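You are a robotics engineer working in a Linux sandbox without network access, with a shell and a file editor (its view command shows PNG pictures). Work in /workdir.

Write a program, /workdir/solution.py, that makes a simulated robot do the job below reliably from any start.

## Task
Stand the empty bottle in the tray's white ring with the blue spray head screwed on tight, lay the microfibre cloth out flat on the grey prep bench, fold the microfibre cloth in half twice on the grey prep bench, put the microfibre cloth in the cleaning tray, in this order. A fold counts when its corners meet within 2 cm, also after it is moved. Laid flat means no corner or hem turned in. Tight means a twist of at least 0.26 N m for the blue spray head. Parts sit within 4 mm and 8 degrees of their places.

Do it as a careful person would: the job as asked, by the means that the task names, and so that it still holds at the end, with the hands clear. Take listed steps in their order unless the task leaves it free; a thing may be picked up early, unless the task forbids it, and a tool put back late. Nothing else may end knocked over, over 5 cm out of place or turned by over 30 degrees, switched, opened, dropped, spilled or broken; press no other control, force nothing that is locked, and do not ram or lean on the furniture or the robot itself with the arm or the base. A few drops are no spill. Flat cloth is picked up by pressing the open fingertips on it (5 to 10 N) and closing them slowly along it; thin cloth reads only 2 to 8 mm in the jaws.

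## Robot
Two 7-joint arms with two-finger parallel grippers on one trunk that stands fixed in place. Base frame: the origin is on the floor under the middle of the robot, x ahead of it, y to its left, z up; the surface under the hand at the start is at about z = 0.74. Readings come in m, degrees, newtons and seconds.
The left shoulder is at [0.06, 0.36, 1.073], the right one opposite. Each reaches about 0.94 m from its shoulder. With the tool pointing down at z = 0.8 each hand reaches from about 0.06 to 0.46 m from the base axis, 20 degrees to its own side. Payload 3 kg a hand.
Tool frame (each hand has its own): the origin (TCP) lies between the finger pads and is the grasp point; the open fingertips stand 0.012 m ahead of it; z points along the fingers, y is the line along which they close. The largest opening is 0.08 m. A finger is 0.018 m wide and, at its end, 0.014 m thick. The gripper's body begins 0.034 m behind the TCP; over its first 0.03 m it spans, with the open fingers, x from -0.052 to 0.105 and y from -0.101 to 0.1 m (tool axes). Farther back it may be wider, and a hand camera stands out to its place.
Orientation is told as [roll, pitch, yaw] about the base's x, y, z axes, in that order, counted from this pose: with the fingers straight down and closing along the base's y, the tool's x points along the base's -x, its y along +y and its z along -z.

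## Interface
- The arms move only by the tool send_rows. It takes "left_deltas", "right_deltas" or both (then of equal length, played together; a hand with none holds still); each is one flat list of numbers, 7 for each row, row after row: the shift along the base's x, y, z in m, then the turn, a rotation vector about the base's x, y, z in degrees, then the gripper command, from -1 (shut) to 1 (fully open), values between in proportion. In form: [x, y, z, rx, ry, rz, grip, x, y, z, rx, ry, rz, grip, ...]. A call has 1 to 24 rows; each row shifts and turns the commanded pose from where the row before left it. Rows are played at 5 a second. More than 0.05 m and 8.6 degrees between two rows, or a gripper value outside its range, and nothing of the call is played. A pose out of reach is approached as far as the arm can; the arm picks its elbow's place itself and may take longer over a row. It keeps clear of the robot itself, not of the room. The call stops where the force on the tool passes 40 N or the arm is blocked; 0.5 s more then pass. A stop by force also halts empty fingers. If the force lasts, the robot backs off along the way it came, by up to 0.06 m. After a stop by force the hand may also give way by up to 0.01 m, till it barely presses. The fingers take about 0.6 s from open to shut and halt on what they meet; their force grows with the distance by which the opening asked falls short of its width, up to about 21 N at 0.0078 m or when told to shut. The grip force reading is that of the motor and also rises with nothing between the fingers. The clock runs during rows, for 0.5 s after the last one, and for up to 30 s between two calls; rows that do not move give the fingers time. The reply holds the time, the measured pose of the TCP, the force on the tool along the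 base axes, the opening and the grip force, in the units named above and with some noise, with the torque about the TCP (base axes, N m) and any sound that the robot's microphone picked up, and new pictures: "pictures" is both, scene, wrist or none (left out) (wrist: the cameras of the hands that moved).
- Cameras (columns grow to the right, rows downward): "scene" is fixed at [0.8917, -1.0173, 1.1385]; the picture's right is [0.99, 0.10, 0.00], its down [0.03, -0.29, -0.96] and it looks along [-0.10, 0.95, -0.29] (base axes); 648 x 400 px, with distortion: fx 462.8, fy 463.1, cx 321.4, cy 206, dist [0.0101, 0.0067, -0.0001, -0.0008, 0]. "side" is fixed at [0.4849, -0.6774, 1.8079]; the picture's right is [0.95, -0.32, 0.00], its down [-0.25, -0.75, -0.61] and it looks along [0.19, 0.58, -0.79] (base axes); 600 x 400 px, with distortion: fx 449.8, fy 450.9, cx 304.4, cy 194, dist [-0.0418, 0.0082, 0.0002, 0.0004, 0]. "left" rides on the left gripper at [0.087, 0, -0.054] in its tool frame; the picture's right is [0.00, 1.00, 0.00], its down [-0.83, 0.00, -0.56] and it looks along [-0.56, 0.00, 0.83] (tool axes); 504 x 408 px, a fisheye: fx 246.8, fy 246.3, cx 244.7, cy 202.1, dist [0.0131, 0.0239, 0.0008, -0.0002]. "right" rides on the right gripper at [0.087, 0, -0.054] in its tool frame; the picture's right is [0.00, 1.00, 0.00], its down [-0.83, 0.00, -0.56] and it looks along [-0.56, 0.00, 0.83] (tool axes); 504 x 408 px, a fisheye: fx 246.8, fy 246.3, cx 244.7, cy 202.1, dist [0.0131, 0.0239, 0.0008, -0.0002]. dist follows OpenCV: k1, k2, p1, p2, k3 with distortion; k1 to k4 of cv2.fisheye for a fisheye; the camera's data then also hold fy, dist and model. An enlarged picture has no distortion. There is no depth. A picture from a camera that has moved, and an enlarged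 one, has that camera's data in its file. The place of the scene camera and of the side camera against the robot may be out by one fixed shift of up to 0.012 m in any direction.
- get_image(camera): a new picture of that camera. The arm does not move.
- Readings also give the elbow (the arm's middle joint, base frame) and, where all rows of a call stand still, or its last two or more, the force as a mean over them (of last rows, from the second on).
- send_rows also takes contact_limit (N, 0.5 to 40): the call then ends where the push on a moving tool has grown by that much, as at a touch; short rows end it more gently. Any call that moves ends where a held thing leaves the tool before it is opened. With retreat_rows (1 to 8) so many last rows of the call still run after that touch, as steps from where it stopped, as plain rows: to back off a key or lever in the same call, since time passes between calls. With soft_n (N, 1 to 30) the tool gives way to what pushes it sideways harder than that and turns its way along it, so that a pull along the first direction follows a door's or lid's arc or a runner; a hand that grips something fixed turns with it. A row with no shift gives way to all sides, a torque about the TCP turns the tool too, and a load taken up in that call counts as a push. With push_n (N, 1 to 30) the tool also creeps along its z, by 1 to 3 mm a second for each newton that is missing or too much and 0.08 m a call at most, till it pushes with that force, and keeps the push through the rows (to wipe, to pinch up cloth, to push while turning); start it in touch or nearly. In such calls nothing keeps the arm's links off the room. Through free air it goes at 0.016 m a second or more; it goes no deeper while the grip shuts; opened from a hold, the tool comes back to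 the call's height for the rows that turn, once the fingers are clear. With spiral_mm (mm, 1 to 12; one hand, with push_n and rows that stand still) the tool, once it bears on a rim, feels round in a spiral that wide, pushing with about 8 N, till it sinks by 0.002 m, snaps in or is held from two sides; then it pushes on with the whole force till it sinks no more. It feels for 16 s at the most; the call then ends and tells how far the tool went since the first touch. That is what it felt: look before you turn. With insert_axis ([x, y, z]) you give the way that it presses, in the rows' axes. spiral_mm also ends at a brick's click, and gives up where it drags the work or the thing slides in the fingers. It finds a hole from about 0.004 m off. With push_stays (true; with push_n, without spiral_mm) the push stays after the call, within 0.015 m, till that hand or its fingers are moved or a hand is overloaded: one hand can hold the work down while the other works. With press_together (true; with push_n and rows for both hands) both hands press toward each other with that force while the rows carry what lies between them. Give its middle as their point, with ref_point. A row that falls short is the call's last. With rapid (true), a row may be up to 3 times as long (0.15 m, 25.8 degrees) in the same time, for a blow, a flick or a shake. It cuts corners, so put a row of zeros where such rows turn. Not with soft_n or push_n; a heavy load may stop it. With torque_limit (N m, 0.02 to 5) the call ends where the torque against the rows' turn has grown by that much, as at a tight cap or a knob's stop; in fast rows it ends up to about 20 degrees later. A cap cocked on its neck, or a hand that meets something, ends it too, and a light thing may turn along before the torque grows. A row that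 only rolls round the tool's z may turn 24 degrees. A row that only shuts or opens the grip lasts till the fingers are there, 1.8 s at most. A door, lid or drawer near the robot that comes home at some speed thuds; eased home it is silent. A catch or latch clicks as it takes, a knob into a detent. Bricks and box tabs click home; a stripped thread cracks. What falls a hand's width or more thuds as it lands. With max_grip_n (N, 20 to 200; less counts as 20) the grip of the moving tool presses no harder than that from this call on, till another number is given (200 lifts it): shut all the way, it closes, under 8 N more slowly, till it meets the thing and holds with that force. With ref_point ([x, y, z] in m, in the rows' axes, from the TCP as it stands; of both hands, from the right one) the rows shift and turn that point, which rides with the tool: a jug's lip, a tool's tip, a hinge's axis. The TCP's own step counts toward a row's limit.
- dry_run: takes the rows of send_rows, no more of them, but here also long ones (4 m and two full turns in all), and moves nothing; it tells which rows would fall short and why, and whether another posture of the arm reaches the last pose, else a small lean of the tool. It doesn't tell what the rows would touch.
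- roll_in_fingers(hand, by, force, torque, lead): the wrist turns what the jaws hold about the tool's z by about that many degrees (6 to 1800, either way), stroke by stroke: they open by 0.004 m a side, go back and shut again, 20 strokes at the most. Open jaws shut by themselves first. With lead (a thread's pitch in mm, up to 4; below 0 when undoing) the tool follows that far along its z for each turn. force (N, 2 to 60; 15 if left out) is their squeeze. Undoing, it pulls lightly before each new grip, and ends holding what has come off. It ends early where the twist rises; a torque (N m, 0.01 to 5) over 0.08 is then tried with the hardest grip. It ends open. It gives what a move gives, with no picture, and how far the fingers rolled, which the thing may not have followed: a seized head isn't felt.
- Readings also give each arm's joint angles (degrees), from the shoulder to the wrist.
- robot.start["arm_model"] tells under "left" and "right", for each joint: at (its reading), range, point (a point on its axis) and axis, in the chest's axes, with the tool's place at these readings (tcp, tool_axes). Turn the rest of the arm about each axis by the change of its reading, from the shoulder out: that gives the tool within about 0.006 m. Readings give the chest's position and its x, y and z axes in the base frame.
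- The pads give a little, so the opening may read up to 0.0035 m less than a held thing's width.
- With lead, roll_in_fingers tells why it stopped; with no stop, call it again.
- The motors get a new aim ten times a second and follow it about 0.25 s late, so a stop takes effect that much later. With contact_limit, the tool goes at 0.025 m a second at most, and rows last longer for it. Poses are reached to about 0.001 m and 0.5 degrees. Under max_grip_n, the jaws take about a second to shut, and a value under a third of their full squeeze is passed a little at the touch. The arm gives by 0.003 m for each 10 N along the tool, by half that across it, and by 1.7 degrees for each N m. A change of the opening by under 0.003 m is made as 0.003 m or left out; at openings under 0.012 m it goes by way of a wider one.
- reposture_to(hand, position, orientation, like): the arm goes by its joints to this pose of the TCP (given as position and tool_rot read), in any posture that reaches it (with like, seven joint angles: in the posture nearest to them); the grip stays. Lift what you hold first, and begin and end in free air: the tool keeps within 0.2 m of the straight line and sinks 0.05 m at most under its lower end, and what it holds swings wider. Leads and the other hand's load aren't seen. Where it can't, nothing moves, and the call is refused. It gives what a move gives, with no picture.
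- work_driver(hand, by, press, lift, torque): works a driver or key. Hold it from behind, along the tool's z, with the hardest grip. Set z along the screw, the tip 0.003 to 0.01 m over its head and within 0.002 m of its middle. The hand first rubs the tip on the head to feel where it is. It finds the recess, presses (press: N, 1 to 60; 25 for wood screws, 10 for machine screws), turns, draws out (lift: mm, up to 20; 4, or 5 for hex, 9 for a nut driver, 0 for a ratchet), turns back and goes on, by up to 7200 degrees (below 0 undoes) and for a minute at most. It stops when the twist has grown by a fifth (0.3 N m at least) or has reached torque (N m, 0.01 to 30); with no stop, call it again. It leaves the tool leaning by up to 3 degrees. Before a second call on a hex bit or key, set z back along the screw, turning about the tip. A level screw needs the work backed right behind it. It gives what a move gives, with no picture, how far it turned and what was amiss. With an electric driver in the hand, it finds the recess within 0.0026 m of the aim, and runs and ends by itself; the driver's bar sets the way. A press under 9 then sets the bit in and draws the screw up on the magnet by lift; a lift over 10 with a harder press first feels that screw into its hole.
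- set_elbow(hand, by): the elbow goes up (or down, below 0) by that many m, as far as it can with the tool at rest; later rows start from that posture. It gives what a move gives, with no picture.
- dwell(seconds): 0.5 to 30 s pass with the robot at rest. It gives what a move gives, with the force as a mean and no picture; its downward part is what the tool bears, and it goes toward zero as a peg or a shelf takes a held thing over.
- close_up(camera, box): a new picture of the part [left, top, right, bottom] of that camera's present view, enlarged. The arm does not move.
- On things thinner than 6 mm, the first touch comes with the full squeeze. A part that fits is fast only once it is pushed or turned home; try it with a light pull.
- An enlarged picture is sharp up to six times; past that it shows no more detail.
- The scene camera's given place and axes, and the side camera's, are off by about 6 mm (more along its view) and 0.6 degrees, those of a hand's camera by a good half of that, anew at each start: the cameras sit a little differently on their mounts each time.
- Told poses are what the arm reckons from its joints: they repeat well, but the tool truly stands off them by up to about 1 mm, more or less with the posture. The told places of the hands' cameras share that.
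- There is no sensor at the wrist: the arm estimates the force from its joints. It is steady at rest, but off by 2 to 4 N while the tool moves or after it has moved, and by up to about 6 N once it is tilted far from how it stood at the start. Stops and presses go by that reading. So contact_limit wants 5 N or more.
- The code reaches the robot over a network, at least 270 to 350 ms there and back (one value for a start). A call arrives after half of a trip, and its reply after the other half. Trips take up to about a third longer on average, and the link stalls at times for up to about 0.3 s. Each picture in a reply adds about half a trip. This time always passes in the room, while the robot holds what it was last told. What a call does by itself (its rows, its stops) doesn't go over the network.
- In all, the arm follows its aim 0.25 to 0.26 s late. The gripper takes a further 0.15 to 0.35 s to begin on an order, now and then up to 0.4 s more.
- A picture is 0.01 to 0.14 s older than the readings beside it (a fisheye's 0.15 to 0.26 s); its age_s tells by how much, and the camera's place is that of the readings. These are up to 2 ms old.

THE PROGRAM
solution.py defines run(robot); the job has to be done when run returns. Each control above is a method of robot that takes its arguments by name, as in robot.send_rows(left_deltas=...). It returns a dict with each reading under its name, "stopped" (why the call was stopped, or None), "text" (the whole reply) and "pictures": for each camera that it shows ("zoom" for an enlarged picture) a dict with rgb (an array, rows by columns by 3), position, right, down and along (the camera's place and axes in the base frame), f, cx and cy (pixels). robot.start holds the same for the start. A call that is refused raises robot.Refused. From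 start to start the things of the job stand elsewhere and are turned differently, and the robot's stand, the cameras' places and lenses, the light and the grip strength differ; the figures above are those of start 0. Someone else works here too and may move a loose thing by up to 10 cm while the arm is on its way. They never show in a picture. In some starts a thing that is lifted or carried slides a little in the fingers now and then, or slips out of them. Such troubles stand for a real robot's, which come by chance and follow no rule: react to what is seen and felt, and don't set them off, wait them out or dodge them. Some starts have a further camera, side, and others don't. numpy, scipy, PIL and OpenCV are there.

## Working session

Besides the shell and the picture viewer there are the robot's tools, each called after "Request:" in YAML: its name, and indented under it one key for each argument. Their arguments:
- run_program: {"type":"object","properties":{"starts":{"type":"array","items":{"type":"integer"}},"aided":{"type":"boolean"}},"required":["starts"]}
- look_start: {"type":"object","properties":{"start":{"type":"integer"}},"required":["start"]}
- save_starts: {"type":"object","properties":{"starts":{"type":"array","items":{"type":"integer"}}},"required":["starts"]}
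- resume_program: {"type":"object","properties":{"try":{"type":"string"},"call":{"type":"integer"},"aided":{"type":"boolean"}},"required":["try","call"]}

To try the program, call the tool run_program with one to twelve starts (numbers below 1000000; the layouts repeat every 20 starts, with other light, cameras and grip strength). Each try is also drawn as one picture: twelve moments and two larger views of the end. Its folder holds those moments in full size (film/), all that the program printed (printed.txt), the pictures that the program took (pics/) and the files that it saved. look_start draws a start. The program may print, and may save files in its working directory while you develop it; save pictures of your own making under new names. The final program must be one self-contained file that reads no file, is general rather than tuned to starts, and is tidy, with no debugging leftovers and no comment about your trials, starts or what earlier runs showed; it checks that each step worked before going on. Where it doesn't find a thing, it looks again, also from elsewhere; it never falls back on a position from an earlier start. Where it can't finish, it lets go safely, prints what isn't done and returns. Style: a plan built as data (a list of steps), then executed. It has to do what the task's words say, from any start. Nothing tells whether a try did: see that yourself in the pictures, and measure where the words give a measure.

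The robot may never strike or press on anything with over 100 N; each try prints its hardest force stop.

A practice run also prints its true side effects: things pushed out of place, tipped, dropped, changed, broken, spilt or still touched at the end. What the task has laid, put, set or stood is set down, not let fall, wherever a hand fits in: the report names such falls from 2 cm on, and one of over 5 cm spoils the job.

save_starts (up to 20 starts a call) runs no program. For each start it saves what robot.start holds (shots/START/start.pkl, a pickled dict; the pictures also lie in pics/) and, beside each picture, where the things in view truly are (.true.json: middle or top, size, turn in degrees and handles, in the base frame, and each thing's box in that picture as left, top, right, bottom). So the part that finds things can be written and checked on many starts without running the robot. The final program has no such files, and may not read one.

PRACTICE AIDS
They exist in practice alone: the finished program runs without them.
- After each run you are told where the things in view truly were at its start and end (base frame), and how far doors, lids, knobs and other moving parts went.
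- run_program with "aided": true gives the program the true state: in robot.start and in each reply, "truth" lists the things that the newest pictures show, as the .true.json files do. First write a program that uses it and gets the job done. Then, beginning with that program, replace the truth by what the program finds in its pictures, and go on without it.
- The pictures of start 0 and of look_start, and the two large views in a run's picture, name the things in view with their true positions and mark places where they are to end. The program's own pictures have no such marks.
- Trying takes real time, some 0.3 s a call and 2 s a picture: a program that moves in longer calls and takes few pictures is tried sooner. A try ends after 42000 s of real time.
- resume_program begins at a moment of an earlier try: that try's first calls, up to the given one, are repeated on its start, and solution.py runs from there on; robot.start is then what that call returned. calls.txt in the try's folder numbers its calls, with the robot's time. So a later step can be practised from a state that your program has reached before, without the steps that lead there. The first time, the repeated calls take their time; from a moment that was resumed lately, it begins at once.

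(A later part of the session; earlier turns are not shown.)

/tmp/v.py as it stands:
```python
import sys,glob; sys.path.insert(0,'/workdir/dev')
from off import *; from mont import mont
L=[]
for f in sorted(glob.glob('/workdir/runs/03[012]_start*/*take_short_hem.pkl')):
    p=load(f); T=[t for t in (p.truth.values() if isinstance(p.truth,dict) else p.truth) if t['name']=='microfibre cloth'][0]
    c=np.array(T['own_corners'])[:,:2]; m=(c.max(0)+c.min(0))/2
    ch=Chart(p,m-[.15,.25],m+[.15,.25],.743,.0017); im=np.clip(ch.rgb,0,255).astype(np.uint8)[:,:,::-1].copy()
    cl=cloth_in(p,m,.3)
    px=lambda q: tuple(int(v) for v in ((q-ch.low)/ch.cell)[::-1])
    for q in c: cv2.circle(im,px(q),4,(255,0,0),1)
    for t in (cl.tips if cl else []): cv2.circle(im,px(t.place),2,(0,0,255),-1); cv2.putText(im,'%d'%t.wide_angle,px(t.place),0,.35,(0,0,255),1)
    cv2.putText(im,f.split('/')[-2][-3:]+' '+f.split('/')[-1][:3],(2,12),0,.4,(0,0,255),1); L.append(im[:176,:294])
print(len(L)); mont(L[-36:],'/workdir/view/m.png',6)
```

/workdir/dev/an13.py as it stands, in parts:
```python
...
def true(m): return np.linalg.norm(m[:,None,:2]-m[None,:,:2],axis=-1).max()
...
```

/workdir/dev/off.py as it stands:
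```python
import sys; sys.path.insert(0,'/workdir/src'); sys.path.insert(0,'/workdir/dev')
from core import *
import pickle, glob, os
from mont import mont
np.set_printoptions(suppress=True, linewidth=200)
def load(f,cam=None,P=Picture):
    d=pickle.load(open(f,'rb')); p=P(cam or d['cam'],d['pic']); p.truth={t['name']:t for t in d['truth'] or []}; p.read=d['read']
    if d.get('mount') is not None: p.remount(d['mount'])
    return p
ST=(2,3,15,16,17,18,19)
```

```bash
cd /workdir; cat src/d_bottle.py
```

```text
# ---------------------------------------------------------------- looking round

# Pairs of places from which the left and the right hand look over the bench, with their pitch and yaw.
OUTLOOKS = [(([0.42, 0.36, 1.15], 13, 0), ([0.48, -0.10, 1.15], 6, 0)),
            (([0.55, 0.22, 1.15], 6, -20), ([0.42, -0.28, 1.15], 13, 15)),
            (([0.52, 0.50, 1.13], 6, 0), ([0.56, 0.02, 1.12], 0, 20)),
            (([0.58, 0.34, 1.12], 10, -80), ([0.58, -0.24, 1.12], 0, 10))]


class Job:
    """The robot and what it has found out so far."""

    def __init__(self, robot):
        self.body = Body(robot)
        self.edge = self.tray = self.ring = None
        self.head = self.bottle = self.stand = None
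        self.cloth = None
        self.lays_by_hem = self.refolds = 0
        self.flaws = []
        self.carried = {}


def parked(job, hand):
    """Where a hand waits out of the other's way."""
    if hand == 'right':
        return To(np.array([0.43, -0.36, 1.08]), pointing_down(30), OPEN)
    return To(np.array([0.43, job.tray.middle[1] + 0.1 if job.tray else 0.48, 1.08]), pointing_down(-30), OPEN)


def travel_alone(job, **goals):
    """As `Body.travel`, while a hand that has no goal and carries nothing makes room."""
    for hand in HANDS:
        job.body.raise_elbow(hand)
    job.body.travel(**{hand: goals.get(hand) or parked(job, hand) for hand in HANDS if hand in goals or hand not in job.carried})


def search(job, what, find):
    """Looks over the bench from one pair of places after another until `find` makes something of the pictures."""
    pictures = []
    for outlook in OUTLOOKS:
        job.body.travel(**{hand: To(np.array(place), tool_frame(0, pitch, yaw), OPEN)
                           for hand, (place, pitch, yaw) in zip(HANDS, outlook)})
        pictures = [job.body.picture(camera) for camera in job.body.cameras] + [p for p in pictures if p.fisheye]
        found = find(pictures)
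        if all(item is not None for item in found):
            return found
    raise Trouble(f'{what} cannot be found')


def bench_edge_among(pictures):
    found = [edge for picture in pictures if picture.fisheye and (edge := bench_edge_in(picture))]
    return np.median(found) if found else None


def tray_among(pictures):
    return max(filter(None, (tray_in(picture) for picture in pictures if picture.fisheye)), key=lambda tray: tray.score, default=None)


def see_tray(job):
    """Looks down on the tray, and on the bottle if that stands in it. Returns the picture."""
    for _ in range(3):
        near = job.tray.middle
        travel_alone(job, left=overlooking('left', near - [0.02, 0.03], 0.4, -80))
        picture = job.body.picture('left')
        job.tray = tray_in(picture) or search(job, 'the tray', lambda pictures: [tray_among(pictures)])[0]
        if distance(job.tray.middle, near) < 0.04:
            break
    else:
        raise Trouble('the tray does not stay in its place')
    if bottle := job.body.posts.get('bottle'):
        heads = [place[:2] for place, _ in heads_in(picture, bottle.top - 0.013) if distance(place[:2], job.tray.middle) < 0.17]
        if not heads:
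            raise Trouble('the bottle does not stand in the tray')
        job.body.posts['bottle'] = bottle._replace(place=heads[0])
    return picture


def sight(job, hand, what, find, colour, near):
    """Finds a coloured thing near its last place with a hand's camera, and takes its outline from a close-up."""
    wide = job.body.picture(hand)
    found = [(distance(place[:2], near[:2]), place, outline) for place, outline in find(wide)]
    gap, place, outline = min(found, key=lambda item: item[0], default=(1.0, None, None))
    close = job.body.picture(hand, wide.box_round(outline)) if gap < 0.14 else None
    outlines = blobs(colour(close.rgb), 2000, 11) if close else []
    if not outlines:
        raise Trouble(f'{what} is not where it was')
    return place, Sighting(close, outlines[0])


def sight_head(job, hand, near):
    return sight(job, hand, 'the spray head', lambda picture: heads_in(picture, near[2]), joined_blue, near)


def see_head(job, hand, guess, height_doubt):
    """The pose of the head from one close-up, its lean being that of the guess."""
    place, sighting = sight_head(job, hand, guess)
    pose, left_over = fit_head([sighting], [*place[:2], *guess[2:5]], height_doubt, 0)
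    if left_over > 0.003:
        raise Trouble('the spray head does not stand upright')
    return pose


def see_bottle(job, near, foot=BENCH, height_doubt=0.0005, colour=pale_yellow):
    """The place of the upright bottle's foot, from its label as the left hand sees it."""
    middle = foot + (LABEL_LOW + LABEL_HIGH) / 2
    place, sighting = sight(job, 'left', 'the bottle', lambda picture: labels_in(picture, middle, colour), colour, near)
    pose, left_over = fit_pose([sighting], label_misfit, [*place[:2], foot, 0, 0, 0], [0.02, 0.02, height_doubt, 0, 0, 0])
    if left_over > 0.003:
        raise Trouble('the bottle does not stand upright')
    return pose[:3]


def sight_ring(job, near, within):
    wide = job.body.picture('left')
    middle = ring_in(wide, near, within)
    if middle is None:
        raise Trouble('the ring is not where it was')
    close = job.body.picture('left', wide.box_round(wide.pixels(circle(0.031, RING_TOP) + at(middle, 0))))
    return middle, Sighting(close, ring_rim(close, middle))


def fit_ring(sightings, middle, mount=None):
    pose, left_over = fit_pose(sightings, ring_misfit, [*middle, RING_TOP, 0, 0, 0], [0.02, 0.02, 0.0005, 0, 0, 0], mount)
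    if left_over > 0.001:
        raise Trouble('the pictures of the ring disagree')
    return pose[:2]


def find_tray(job):
    """Views of the ring from three sides give both its place and the true seat of the left camera."""
    body = job.body
    job.edge, job.tray = search(job, 'the tray', lambda pictures: (bench_edge_among(pictures), tray_among(pictures)))
    body.shelf = job.edge + SHELF_FROM_EDGE
    middle = ring_in(see_tray(job), job.tray.middle, 0.2)
    if middle is None:
        raise Trouble('the ring is not to be seen')
    sightings = []
    for turn, z in ((-110, 1.02), (0, 0.87), (110, 0.95)):
        body.travel(left=To(at(middle, z), pointing_down(middle_yaw('left', middle) + turn)))
        middle, sighting = sight_ring(job, middle, 0.14)
        sightings.append(sighting)
    job.ring = fit_ring(sightings, middle, body.mounts['left'])


def find_parts(job):
    """Views of the head from three sides give both its pose and the true seat of the right camera."""
    body = job.body
    heights = (HEAD_IN_STAND,) if job.stand is None else (HEAD_IN_STAND, HEAD_LYING)
    head, bottle = search(job, 'the bottle or its head', lambda pictures: (
        agreed_place(pictures, lambda picture: heads_in(picture, *heights)), agreed_place(pictures, labels_in)))
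    job.bottle = bottle[:2]
    if head[2] < STAND_TOP:
        put_head_back(job, head)
        head = job.stand
    on_bottle = distance(head[:2], job.bottle) < 0.04
    head, sightings = at(head, HEAD_ON_NECK if on_bottle else HEAD_IN_STAND), []
    for turn, z in ((-100, 1.04), (100, 0.98), (0, 1.0)):
        travel_alone(job, right=leaning('right', at(head, z), middle_yaw('right', head) + turn))
        place, sighting = sight_head(job, 'right', head)
        head = at(place, head[2])
        sightings.append(sighting)
    if job.head is None:
        job.head, left_over = fit_head(sightings, [*head, 0, 0], 0.001, 0, body.mounts['right'])
    else:
        job.head, left_over = fit_head(sightings, [*head, 0, 0], 0.008, 10)
    if left_over > 0.001:
        raise Trouble('the pictures of the spray head disagree')
    if not on_bottle:
        note_stand(job)


def note_stand(job):
    job.stand = (job.head[:3] - 0.1 * pose_frame(job.head)[:, 2])[:2]
    job.body.posts['stand'] = Post(job.stand, STAND_RADIUS, STAND_TOP)


# ---------------------------------------------------------------- the bottle

SIDE_GRIP = frame_from(np.array([0.0, -1.0, -0.05]), UP)
SIDE_GRIP_HEIGHT = BENCH + 0.075
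BOTTLE_WIDTHS, HEAD_WIDTHS = (0.040, 0.050), (0.016, 0.023)
TUBE_CLEAR = HEAD_ON_NECK + TUBE_LENGTH - 0.02
TUBE_GRIP, TUBE_WIDTHS = 0.054, (0.001, 0.008)
TIGHT, TIGHT_ENOUGH = 0.5, 0.36
# Where a thing is tried next when it comes down on the rim of its seat.
NUDGES = [np.zeros(2)] + [size * way for size in (0.004, 0.008) for way in DIRECTIONS[::9]]


def grip(job, hand, what, widths):
    job.body.move(**{hand: [To(opening=SHUT)]})
    job.carried[hand] = what
    check_grip(job, hand, widths)


def check_grip(job, hand, widths):
    if not widths[0] < job.body.width(hand) < widths[1]:
        raise Trouble(f'the {hand} hand has no proper hold of the {job.carried[hand]}')


def hold_bottle(job):
    """The left hand takes the bottle from the side and keeps it on the bench, within the right hand's reach."""
    body = job.body
    body.travel(left=To(at(job.bottle + [0, 0.2], CRUISE), pointing_down(-30), OPEN))
    body.move(left=[To(at(job.bottle + [0, 0.2], 0.93), SIDE_GRIP), wait(1)])
    job.bottle = see_bottle(job, job.bottle)[:2]
    gap = 0.11
    for _ in range(6):
        place = at(job.bottle + [0, gap], SIDE_GRIP_HEIGHT)
        back = max(place[1], body.aim('left')[0][1])
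        body.move(left=[To([place[0], back, body.aim('left')[0][2]]), To(place), wait(1)], step=0.03)
        before, job.bottle = job.bottle, see_bottle(job, job.bottle)[:2]
        stayed = distance(before, job.bottle) < 0.008
        if stayed and gap < 0.1:
            break
        gap = 0.06 if stayed else 0.11
    else:
        raise Trouble('the bottle does not stay in its place')
    body.move(left=[To(at(job.bottle + [0, 0.002], SIDE_GRIP_HEIGHT)), wait(1)], step=0.015)
    grip(job, 'left', 'bottle', BOTTLE_WIDTHS)
    offset = job.bottle - SHOULDER['right']
    shift = np.array([min(np.sqrt(max(0.73 ** 2 - offset[1] ** 2, 0.4 ** 2)) - offset[0], body.shelf - 0.07 - job.bottle[0]), 0, 0])
    if shift[0] < -0.015:
        here = body.aim('left')[0]
        body.move(left=[To(here + 0.008 * UP, rows=2), To(here + shift + 0.008 * UP), To(here + shift, rows=3), wait(1)],
                  step=0.02)
        check_grip(job, 'left', BOTTLE_WIDTHS)
        job.bottle = job.bottle + shift[:2]


def take_head(job, hand):
    """Grips the standing head from above by its flat sides, after a last look from close by."""
    body = job.body

    def grasp(rise, yaw):
        lean = turned([*job.head[3:5], 0])
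        return To(job.head[:3] + rise * lean[:, 2], lean @ pointing_down(nearest_turn(job.head[5], yaw, 180)))

    for _ in range(4):
        body.travel(**{hand: grasp(0.05, middle_yaw(hand, job.head))._replace(opening=OPEN)})
        before, job.head = job.head, see_head(job, hand, job.head, 0.003)
        if distance(before[:2], job.head[:2]) < 0.004 and abs(nearest_turn(before[5] - job.head[5], 0)) < 8:
            break
    else:
        raise Trouble('the spray head does not stay in its place')
    body.move(step=0.014, **{hand: [grasp(0.04, body.yaw(hand))._replace(opening=0.05), grasp(0, body.yaw(hand)), wait(1)]})
    grip(job, hand, 'spray head', HEAD_WIDTHS)


def lower_to_touch(job, hand, place, force):
    """Goes slowly to a place; tells whether something was met on the way."""
    stop = job.body.move(**{hand: To(place)}, step=0.005, contact_limit=force, may_stop=True)
    if stop and 'force' not in stop:
        raise Trouble(stop)
    return bool(stop)


def tube_grasp(job, head):
    """The pose in which the right hand takes the lying head by its dip tube, clear of the stand and the bottle."""
    _, side, axis = pose_frame(head).T
    place, bottle = head[:3] - TUBE_GRIP * axis, Post(job.bottle, LABEL_RADIUS, BENCH + BOTTLE_HEIGHT)

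    def wrist_turn(frame):
        return abs(yaw_of('right', place, frame) - middle_yaw('right', place))

    for frame in sorted((frame_from(-side * side[2], way) for way in (axis, -axis)), key=wrist_turn):
        if wrist_turn(frame) < 150 and job.body.clearance(place, frame, bottle) > 0.008:
            return To(place, frame)
    raise Trouble('the spray head lies where the hand cannot take it')


def feed_tube(job, mouth, over, down_to, widths):
    """From the height `over` the right hand feels the dip tube into an opening, and sinks until it meets something."""
    body = job.body
    for nudge in NUDGES:
        body.move(right=[To(at(body.place('right'), over)), To(at(mouth + nudge, over)), wait(1)], step=0.03)
        check_grip(job, 'right', widths)
        if not lower_to_touch(job, 'right', at(mouth + nudge, over - 0.035), 7):
            lower_to_touch(job, 'right', at(mouth, down_to), 7)
            return


def put_head_back(job, near):
    """Takes the fallen head by its dip tube, turns it upright and lets it down into its stand."""
    body = job.body
    travel_alone(job, right=leaning('right', at(near, CRUISE), middle_yaw('right', near)))
    head = fit_lying_head(*sight_head(job, 'right', near))
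    grasp, free = tube_grasp(job, head), To(np.array([0.5, job.stand[1] - 0.1, 1.06]), pointing_down(45))
    level = frame_from([0, 1, 0], UP * (grasp.frame[:, 0] @ pose_frame(head)[:, 2]))

    def go_down(opening):
        body.travel(right=To(grasp.place + 0.04 * UP, grasp.frame, opening))
        body.move(right=[grasp, wait(1)], step=0.01)

    go_down(0.024)
    grip(job, 'right', 'dip tube', TUBE_WIDTHS)
    body.travel(right=free)
    body.move(right=To(frame=level))
    feed_tube(job, job.stand, STAND_TOP + TUBE_LENGTH - TUBE_GRIP + 0.012, STAND_TOP + 0.012, TUBE_WIDTHS)
    del job.carried['right']
    place = body.place('right')
    if place[2] > STAND_TOP + 0.02:
        body.move(right=[To(at(place, free.place[2])), free])
        go_down(SHUT)
        raise Trouble('the dip tube does not go into the stand')
    body.move(right=[To(opening=0.016, rows=4), To(place - 0.1 * level[:, 2], step=0.01), To(free.place), free])


def seat_collar(job):
    """Where the collar rests on the neck's rim, feels round until it sinks. The neck's place is corrected by that."""
    body = job.body
    check_grip(job, 'right', HEAD_WIDTHS)
    if body.place('right')[2] > HEAD_ON_NECK + 0.011:
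        raise Trouble('the spray head does not come down on the neck')
    if body.place('right')[2] > HEAD_ON_NECK + 0.004:
        body.move(right=wait(2), push_n=8, spiral_mm=5, may_stop=True)
        place = body.place('right')
        if place[2] < HEAD_ON_NECK + 0.004:
            job.bottle = (job.bottle + place[:2]) / 2
        body.move(right=To(at(job.bottle, place[2] + 0.001), rows=2))


def set_head_on_neck(job):
    """Draws the head out of its stand and feeds its dip tube into the neck. If it is there already, sets it straight."""
    body = job.body
    take_head(job, 'right')
    upright = pointing_down(body.yaw('right'))
    if distance(job.head[:2], job.bottle) > 0.04:
        note_stand(job)
        body.move(step=0.03, right=[To(at(job.stand, job.head[2] + 0.02), upright, step=0.01),
                                    To(at(job.stand, TUBE_CLEAR)), To(at(job.bottle, TUBE_CLEAR))])
        feed_tube(job, job.bottle, TUBE_CLEAR, HEAD_ON_NECK - 0.012, HEAD_WIDTHS)
    elif np.linalg.norm(job.head[3:5]) > 3:
        body.move(right=[To(at(job.bottle, HEAD_ON_NECK + 0.014), upright, rows=6), wait(1)])
        lower_to_touch(job, 'right', at(job.bottle, HEAD_ON_NECK - 0.012), 7)
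    seat_collar(job)


def twist(job):
    """The torque between the head and the bottle, as both arms feel it."""
    return (job.body.readings['right_torque'][2] - job.body.readings['left_torque'][2]) / 2


def turn_head(job, by, **options):
    frame = job.body.aim('right')[1]
    return job.body.move(right=[To(frame=turned([0, 0, by * part]) @ frame) for part in (0.5, 1)], turn=15, **options)


def cinch(job, idle_twist):
    """Turns on in small steps until the twist is well over what is asked, or a grip gives. Returns the greatest."""
    width, greatest = job.body.width('right'), 0.0
    for _ in range(8):
        job.body.move(right=[To(frame=turned([0, 0, -4]) @ job.body.aim('right')[1])])
        greatest = max(greatest, twist(job) - idle_twist)
        if greatest > TIGHT or job.body.width('right') > width + 0.0008:
            break
    return greatest


def grip_half_a_turn_back(job):
    body = job.body
    place = at(job.bottle, np.clip(body.place('right')[2], HEAD_SCREWED, HEAD_ON_NECK))
    body.move(right=[To(opening=0.045, rows=4), To(place + 0.04 * UP, rows=2), wait(2),
                     To(frame=pointing_down(body.yaw('right') + 180)), wait(3), To(place, rows=4), wait(2)], turn=20)
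    grip(job, 'right', 'spray head', HEAD_WIDTHS)


def screw_head_tight(job):
    body = job.body
    last_yaw, idle_twists = middle_yaw('right', job.bottle) - 90, []
    for _ in range(9):
        check_grip(job, 'left', BOTTLE_WIDTHS)
        check_grip(job, 'right', HEAD_WIDTHS)
        if body.yaw('right') < last_yaw + 20:
            grip_half_a_turn_back(job)
        stop = turn_head(job, last_yaw - body.yaw('right'), push_n=4, torque_limit=0.3, may_stop=True)
        if not stop:
            idle_twists.append(twist(job))
        elif 'torque' not in stop:
            raise Trouble(stop)
        elif body.place('right')[2] > HEAD_SCREWED + 0.0045:
            turn_head(job, 40, push_n=4, may_stop=True)
        elif cinch(job, np.mean(idle_twists or [0.0])) > TIGHT_ENOUGH:
            break
    else:
        raise Trouble('the spray head does not come tight')
    yaw = body.yaw('right')
    job.head = np.array([*job.bottle, HEAD_SCREWED, 0, 0, yaw])
    body.move(right=[To(frame=pointing_down(yaw + 3)), To(opening=OPEN, rows=5), To(job.head[:3] + 0.07 * UP)], step=0.03)
    del job.carried['right']
    release_bottle(job)


def release_bottle(job):
    """Once the right hand has made room, the left one opens, backs away and turns to point down again."""
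    body = job.body
    body.travel(right=parked(job, 'right'))
    place = body.place('left')
    job.carried.pop('left', None)
    body.move(left=[To(opening=OPEN, rows=6), To(place + [0, 0.04, 0], step=0.015), To(place + [0, 0.11, 0]),
                    To(at(place + [0, 0.15, 0], CRUISE)), To(frame=pointing_down(-45))])


def find_whole_bottle(job):
    """The left hand looks down on the head where the bottle was left, or else where a search shows it."""
    def look(near):
        job.body.travel(left=To(at(near, CRUISE), pointing_down(-30), OPEN))
        job.head = see_head(job, 'left', [*near[:2], HEAD_SCREWED, 0, 0], 0.003)

    job.body.posts.pop('bottle', None)
    try:
        look(job.head)
    except Trouble:
        look(*search(job, 'the bottle', lambda pictures: [
            agreed_place(pictures, lambda picture: heads_in(picture, HEAD_SCREWED))]))


def stand_in_ring(job):
    """The left hand carries the bottle by its head, sights the ring once more and feels the foot into it."""
    body = job.body
    take_head(job, 'left')
    start = body.place('left')
    tall, rise = HEAD_SCREWED - BENCH, TRAY_RIM + 0.012 - BENCH
    body.move(left=[To(start + rise * UP, step=0.01), To(at(job.ring + [0, -0.08], start[2] + rise), pointing_down(0)),
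                    wait(2)], step=0.03)
    check_grip(job, 'left', HEAD_WIDTHS)
    middle, sighting = sight_ring(job, job.ring, 0.14)
    job.ring = fit_ring([sighting], middle)
    foot = see_bottle(job, body.place('left'), body.place('left')[2] - tall, 0.005, yellow)
    righting = np.degrees(np.cross(unit(body.place('left') - foot - LABEL_LOW * UP), UP))
    frame = turned(righting * (np.linalg.norm(righting) > 1.5)) @ body.aim('left')[1]
    tall = body.place('left')[2] - foot[2]
    level, seated = TRAY_RIM + 0.012 + tall, BENCH + 0.004 + tall
    for nudge in NUDGES:
        body.move(left=[To(at(body.place('left'), level)), To(at(job.ring + nudge, level), frame), wait(1)], step=0.02)
        lower_to_touch(job, 'left', at(job.ring + nudge, seated - 0.012), 6)
        check_grip(job, 'left', HEAD_WIDTHS)
        if body.place('left')[2] < seated + 0.01:
            break
    else:
        raise Trouble('the bottle does not go into the ring')
    body.move(left=[To(opening=0.05, rows=5), To(at(body.place('left'), CRUISE), opening=OPEN), wait(1)], step=0.015)
    del job.carried['left']
    job.head = see_head(job, 'left', [*job.ring, HEAD_SCREWED + 0.004, 0, 0], 0.003)
    if distance(job.head[:2], job.ring) > 0.008 or job.head[2] > HEAD_SCREWED + 0.012:
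        raise Trouble('the bottle does not stand in the ring')
    body.posts['bottle'] = Post(job.ring, 0.04, job.head[2] + 0.013)
    see_tray(job)
```

```bash
cd /workdir; cat dev/hook.py dev/v.py dev/x3.py; python - <<'E'
import json,glob
for s in range(20):
    f=sorted(glob.glob(f'/workdir/shots/{s}/**/*scene*.true.json',recursive=True))
    if not f: continue
    d=json.load(open(f[0]))
    t=d if isinstance(d,list) else d.get('things',d)
    print(s,[(x['name'][:12],[round(v,2) for v in (x.get('middle') or x.get('top'))[:2]]) for x in t])
E
```

```text
# ================= development logging
import os, pickle, sys, traceback
_S = int(os.getcwd().split('start')[-1]) if 'start' in os.getcwd() else 0
_truth = {}; _n = [0]; _job = [None]
def _log(*a):
    with open('log.txt', 'a') as f: print(*a, file=f)
def _mm(v): return '(' + ' '.join('%d' % round(x * 1000) for x in v) + ')'
def _state(b):
    for t in b.readings.get('truth') or []: _truth[t['name']] = t
    r = b.readings; out = []
    for h in HANDS: out.append('%s%s y%d w%.1f' % (h[0].upper(), _mm(b.place(h)), yaw_of(h, b.place(h), b.frame(h)), b.width(h) * 1000))
    if 'bottle' not in b.posts:
        out.append('T%.2f/%.2f' % (r['left_torque'][2], r['right_torque'][2]))
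        for k, n in (('b', 'empty spray bottle'), ('h', 'blue spray head')):
            if n in _truth: t = _truth[n]; out.append('%s%s y%d t%d' % (k, _mm(t['centre']), t['yaw'], t['tilt']))
    elif 'microfibre cloth' in _truth:
        t = _truth['microfibre cloth']; out.append(' '.join(_mm(np.array(c) - [0, 0, .74]) for c in t['own_corners']) + ' %s top%d' % (t['lies_open'], t['top_z'] * 1000 - 740))
    return ' '.join(out)
def _who():
    return '/'.join([f.name for f in traceback.extract_stack() if f.filename == __file__ and not f.name.startswith(('_', '<')) and f.name not in ('run', 'move_both', 'sight', 'travel')][-2:])
_move, _picture, _init = Body.move, Body.picture, Job.__init__
def _jinit(self, robot): _init(self, robot); _job[0] = self
def _mv(self, *a, **k):
    try: return _move(self, *a, **k)
    finally:
        r = self.readings
        ex = [l[:160] for l in r['text'].split('\n') if not l.startswith(('time', 'left_', 'right_', 'left j', 'right j', 'chest', 'taken'))]
        _log('%.0f' % r['time'], _who(), _state(self), *ex)
def _pic(self, camera, box=None):
    p = _picture(self, camera, box); r = self.readings; _n[0] += 1; name = '%03d_%s' % (_n[0], _who().split('/')[-1]); st = _state(self)
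    pickle.dump({'pic': r['pictures'][camera if box is None else 'zoom'], 'truth': list(_truth.values()), 'cam': camera, 'mount': self.mounts[camera].error if camera in self.mounts else None,
                 'read': {k: v for k, v in r.items() if k not in ('pictures', 'arm_model')}}, open(name + '.pkl', 'wb'))
    cv2.imwrite(name + '.jpg', r['pictures'][camera if box is None else 'zoom']['rgb'][:, :, ::-1])
    if box is None: _log('%.0f' % r['time'], 'PIC', name, camera)
    return p
Body.move, Body.picture, Job.__init__ = _mv, _pic, _jinit
def _wrap(name, show):
    f = globals()[name]
    def _g(*a, **k):
        v = f(*a, **k); _log('   >', name, show(v)); return v
    globals()[name] = _g
_wrap('fit_pose', lambda v: '%s %s %.2f' % (np.round(v[0][:3] * 1000, 1), np.round(v[0][3:], 1), v[1] * 1000)) if 0 else None
_wrap('see_head', lambda v: '%s %s' % (np.round(v[:3] * 1000, 1), np.round(v[3:], 1)))
_wrap('see_bottle', lambda v: np.round(v * 1000, 1)); _wrap('fit_ring', lambda v: np.round(v * 1000, 1)); _wrap('corner_in', _mm); _wrap('cinch', lambda v: '%.2f' % v)
_wrap('see_cloth', lambda c: 'd%.0f b%.0f s%.2f gaps%s corners %s' % (c.depth * 1000, c.breadth * 1000, c.spread, _mm(np.linalg.norm(c.corners - c.box, axis=1)), ' '.join(map(_mm, c.corners))))
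def _gaps():
    c = np.array(_truth['microfibre cloth']['own_corners']); D = c[:, None] - c[None]
    return np.linalg.norm(D[..., :2], axis=-1) * 1000, np.linalg.norm(D, axis=-1) * 1000
def _step(s):
    def _do(job):
        _log('==', s.what)
        try: s.do(job)
        except Exception as e: _log('!!', repr(e)); raise
        t = job.body.readings['time']
        if 'microfibre cloth' in _truth:
            h, d = _gaps()
            if s.do is lay_flat: print('flat t%d open %s' % (t, _truth['microfibre cloth']['lies_open']))
            if s.do is fold_once: print('fold1', np.sort(h, 1)[:, 1].round().astype(int)[[0, 2]], np.sort(d, 1)[:, 1].max().round())
            if s.do in (fold_again, stow_cloth): print(s.do.__name__, 't%d xy %d 3d %d' % (t, h.max(), d.max()))
    _do.__name__ = s.do.__name__
    return _do
_dos = {s.do: _step(s) for s in PLAN}
PLAN[:] = [s._replace(do=_dos[s.do], again_from=_dos[s.again_from]) for s in PLAN]

_CAP, _CYCLES = 820, 2
def _variant(n): return ()

# ================= parallel experiment
def _rel(job, tag):
    _state(job.body); c = np.array(_truth['microfibre cloth']['own_corners']); c[:, 2] -= .74
    h, d = _gaps(); away, across = job.cloth.away, job.cloth.across
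    if away[0] < 0.7: away, across = np.array([1., 0]), np.array([0, 1.])
    R = np.array([[*away, 0], [*across, 0], [0, 0, 1]]); c = c[_order[0]] @ R.T
    if tag.startswith('f1'): s = ' '.join(_mm([*(c[a] - c[b])[:2], c[a][2], c[b][2]]) for a, b in ((1, 0), (3, 2)))
    else: s = 'z%d ' % round(c[0][2] * 1000) + ' '.join(_mm([*(c[a] - c[0])[:2], c[a][2]]) for a in (1, 3, 2)) + ' xy %d 3d %d' % (h.max(), d.max())
    _log('##', tag, 't%d' % job.body.readings['time'], s, 'top%d' % (_truth['microfibre cloth']['top_z'] * 1000 - 740), 'd%.0f b%.0f a%.0f' % (job.cloth.depth * 1000, job.cloth.breadth * 1000, bearing(job.cloth.away)), 'est', *_est); _est.clear()
_order = [None]; _cycle = [0]
def _note_order(job):
    _state(job.body); c = np.array(_truth['microfibre cloth']['own_corners'])[:, :2]
    _order[0] = [int(np.argmin(np.linalg.norm(c - job.cloth.corners[k], axis=1))) for k in (3, 1, 2, 0)]   # far right, near right, far left, near left
def _around(i, before, tag, after=lambda job: 0):
    s = PLAN[i]
    def _do(job):
        before(job)
        try: s.do(job)
        except Exception: _rel(job, tag + ' FAILED'); raise
        _rel(job, tag); after(job)
    PLAN[i] = s._replace(do=_do)
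def _b1(job):
    v = _variant(_cycle[0]); _cycle[0] += 1
    _note_order(job); _log('## flat t%d' % job.body.readings['time'], _truth['microfibre cloth']['lies_open'], v)
_slide = slide_beside_tray
def slide_beside_tray(job):
    _slide(job); _rel(job, 'slid')
_gap0 = corner_gap; _est = []
def corner_gap(*a):
    g = _gap0(*a); _est.append('%.0f' % (g * 1000)); return g
_i = len(PLAN) - 4
_around(_i, _b1, 'f1'); _around(_i + 1, lambda job: 0, 'f2'); _around(_i + 2, lambda job: 0, 'tray')
PLAN[-1:-1] = PLAN[_i - 1:-1] * (_CYCLES - 1)
_mv0 = Body.move
class _Late(BaseException): pass
def _mv1(self, *a, **k):
    if self.readings['time'] > _CAP: raise _Late
    return _mv0(self, *a, **k)
Body.move = _mv1
_run = run
def run(robot):
    try: _run(robot)
    except _Late: print('time cap')Traceback (most recent call last):
  File "<stdin>", line 7, in <module>
TypeError: 'NoneType' object is not subscriptable
```

```bash
cd /workdir; python - <<'E'
import json,glob
for s in range(20):
    f=sorted(glob.glob(f'/workdir/shots/{s}/**/*scene*.true.json',recursive=True))
    if not f: continue
    d=json.load(open(f[0]))
    t=d if isinstance(d,list) else d.get('things',d)
    print(s,[(x['name'][-10:],[round(v,2) for v in (x.get('centre') or [0,0])[:2]]) for x in t])
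E
```

```text
0 [('ray bottle', [0.65, -0.01]), ('spray head', [0.62, -0.11]), ('ibre cloth', [0.48, -0.19]), ('prep bench', [0, 0]), ('kit tray', [0, 0]), ('ay trigger', [0.61, -0.09]), ('teel stand', [0.62, -0.12])]
1 [('ray bottle', [0.63, -0.01]), ('spray head', [0.67, -0.09]), ('ibre cloth', [0.48, -0.19]), ('prep bench', [0, 0]), ('kit tray', [0, 0]), ('ay trigger', [0.66, -0.07]), ('teel stand', [0.67, -0.1])]
2 [('ray bottle', [0.72, 0.08]), ('spray head', [0.74, -0.03]), ('ibre cloth', [0.53, -0.14]), ('prep bench', [0, 0]), ('kit tray', [0, 0]), ('ay trigger', [0.73, -0.01]), ('teel stand', [0.74, -0.03]), ('aning tray', [0.57, 0.51])]
3 [('ray bottle', [0.66, 0.08]), ('spray head', [0.66, -0.03]), ('ibre cloth', [0.48, -0.14]), ('prep bench', [0, 0]), ('kit tray', [0, 0]), ('ay trigger', [0.66, -0.01]), ('teel stand', [0.65, -0.03]), ('aning tray', [0.53, 0.51])]
4 [('ray bottle', [0.63, 0.01]), ('spray head', [0.63, -0.1]), ('ibre cloth', [0.43, -0.19]), ('prep bench', [0, 0]), ('kit tray', [0, 0]), ('ay trigger', [0.64, -0.09]), ('teel stand', [0.63, -0.11]), ('aning tray', [0.47, 0.46])]
5 [('ray bottle', [0.54, 0.06]), ('spray head', [0.59, -0.08]), ('ibre cloth', [0.38, -0.14]), ('prep bench', [0, 0]), ('kit tray', [0, 0]), ('ay trigger', [0.59, -0.06]), ('teel stand', [0.58, -0.09])]
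6 [('ray bottle', [0.54, -0.0]), ('spray head', [0.59, -0.1]), ('ibre cloth', [0.38, -0.19]), ('prep bench', [0, 0]), ('kit tray', [0, 0]), ('ay trigger', [0.6, -0.08]), ('teel stand', [0.59, -0.1])]
7 [('ray bottle', [0.64, 0.12]), ('spray head', [0.67, 0.01]), ('ibre cloth', [0.48, -0.09]), ('prep bench', [0, 0]), ('kit tray', [0, 0]), ('ay trigger', [0.66, 0.02])]
8 [('ray bottle', [0.53, -0.02]), ('spray head', [0.54, -0.1]), ('ibre cloth', [0.38, -0.19]), ('prep bench', [0, 0]), ('kit tray', [0, 0]), ('ay trigger', [0.54, -0.08]), ('teel stand', [0.54, -0.11])]
9 [('ray bottle', [0.56, -0.02]), ('spray head', [0.52, -0.12]), ('ibre cloth', [0.38, -0.24]), ('prep bench', [0, 0]), ('kit tray', [0, 0]), ('ay trigger', [0.51, -0.1]), ('teel stand', [0.52, -0.13]), ('aning tray', [0.42, 0.41])]
10 [('ray bottle', [0.64, -0.02]), ('spray head', [0.58, -0.15]), ('ibre cloth', [0.43, -0.24]), ('prep bench', [0, 0]), ('kit tray', [0, 0]), ('ay trigger', [0.57, -0.13]), ('teel stand', [0.58, -0.15]), ('aning tray', [0.47, 0.41])]
11 [('ray bottle', [0.55, -0.03]), ('spray head', [0.58, -0.16]), ('ibre cloth', [0.38, -0.24]), ('prep bench', [0, 0]), ('kit tray', [0, 0]), ('ay trigger', [0.58, -0.14]), ('teel stand', [0.58, -0.17])]
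12 [('ray bottle', [0.57, 0.06]), ('spray head', [0.59, -0.07]), ('ibre cloth', [0.38, -0.14]), ('prep bench', [0, 0]), ('kit tray', [0, 0]), ('ay trigger', [0.59, -0.05]), ('teel stand', [0.58, -0.07]), ('aning tray', [0.42, 0.51])]
13 [('ray bottle', [0.59, -0.02]), ('spray head', [0.59, -0.13]), ('ibre cloth', [0.43, -0.24]), ('prep bench', [0, 0]), ('kit tray', [0, 0]), ('ay trigger', [0.58, -0.11]), ('teel stand', [0.59, -0.14]), ('aning tray', [0.47, 0.41])]
14 [('ray bottle', [0.55, 0.02]), ('spray head', [0.58, -0.07]), ('ibre cloth', [0.38, -0.19]), ('prep bench', [0, 0]), ('kit tray', [0, 0]), ('ay trigger', [0.58, -0.05]), ('aning tray', [0.42, 0.46]), ('teel stand', [0.58, -0.07])]
15 [('ray bottle', [0.64, -0.01]), ('spray head', [0.59, -0.13]), ('ibre cloth', [0.43, -0.24]), ('prep bench', [0, 0]), ('kit tray', [0, 0]), ('ay trigger', [0.59, -0.11]), ('teel stand', [0.59, -0.14]), ('aning tray', [0.47, 0.41])]
16 [('ray bottle', [0.57, 0.05]), ('spray head', [0.57, -0.06]), ('ibre cloth', [0.38, -0.14]), ('prep bench', [0, 0]), ('kit tray', [0, 0]), ('ay trigger', [0.57, -0.05]), ('teel stand', [0.58, -0.07])]
17 [('ray bottle', [0.57, -0.01]), ('spray head', [0.54, -0.15]), ('ibre cloth', [0.38, -0.24]), ('prep bench', [0, 0]), ('kit tray', [0, 0]), ('ay trigger', [0.55, -0.14]), ('teel stand', [0.54, -0.16])]
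18 [('ray bottle', [0.56, 0.03]), ('spray head', [0.54, -0.11]), ('ibre cloth', [0.38, -0.19]), ('prep bench', [0, 0]), ('kit tray', [0, 0]), ('ay trigger', [0.54, -0.09]), ('teel stand', [0.55, -0.12])]
19 [('ray bottle', [0.59, 0.14]), ('spray head', [0.57, 0.03]), ('ibre cloth', [0.43, -0.09]), ('prep bench', [0, 0]), ('kit tray', [0, 0]), ('ay trigger', [0.58, 0.04]), ('teel stand', [0.57, 0.02])]
```

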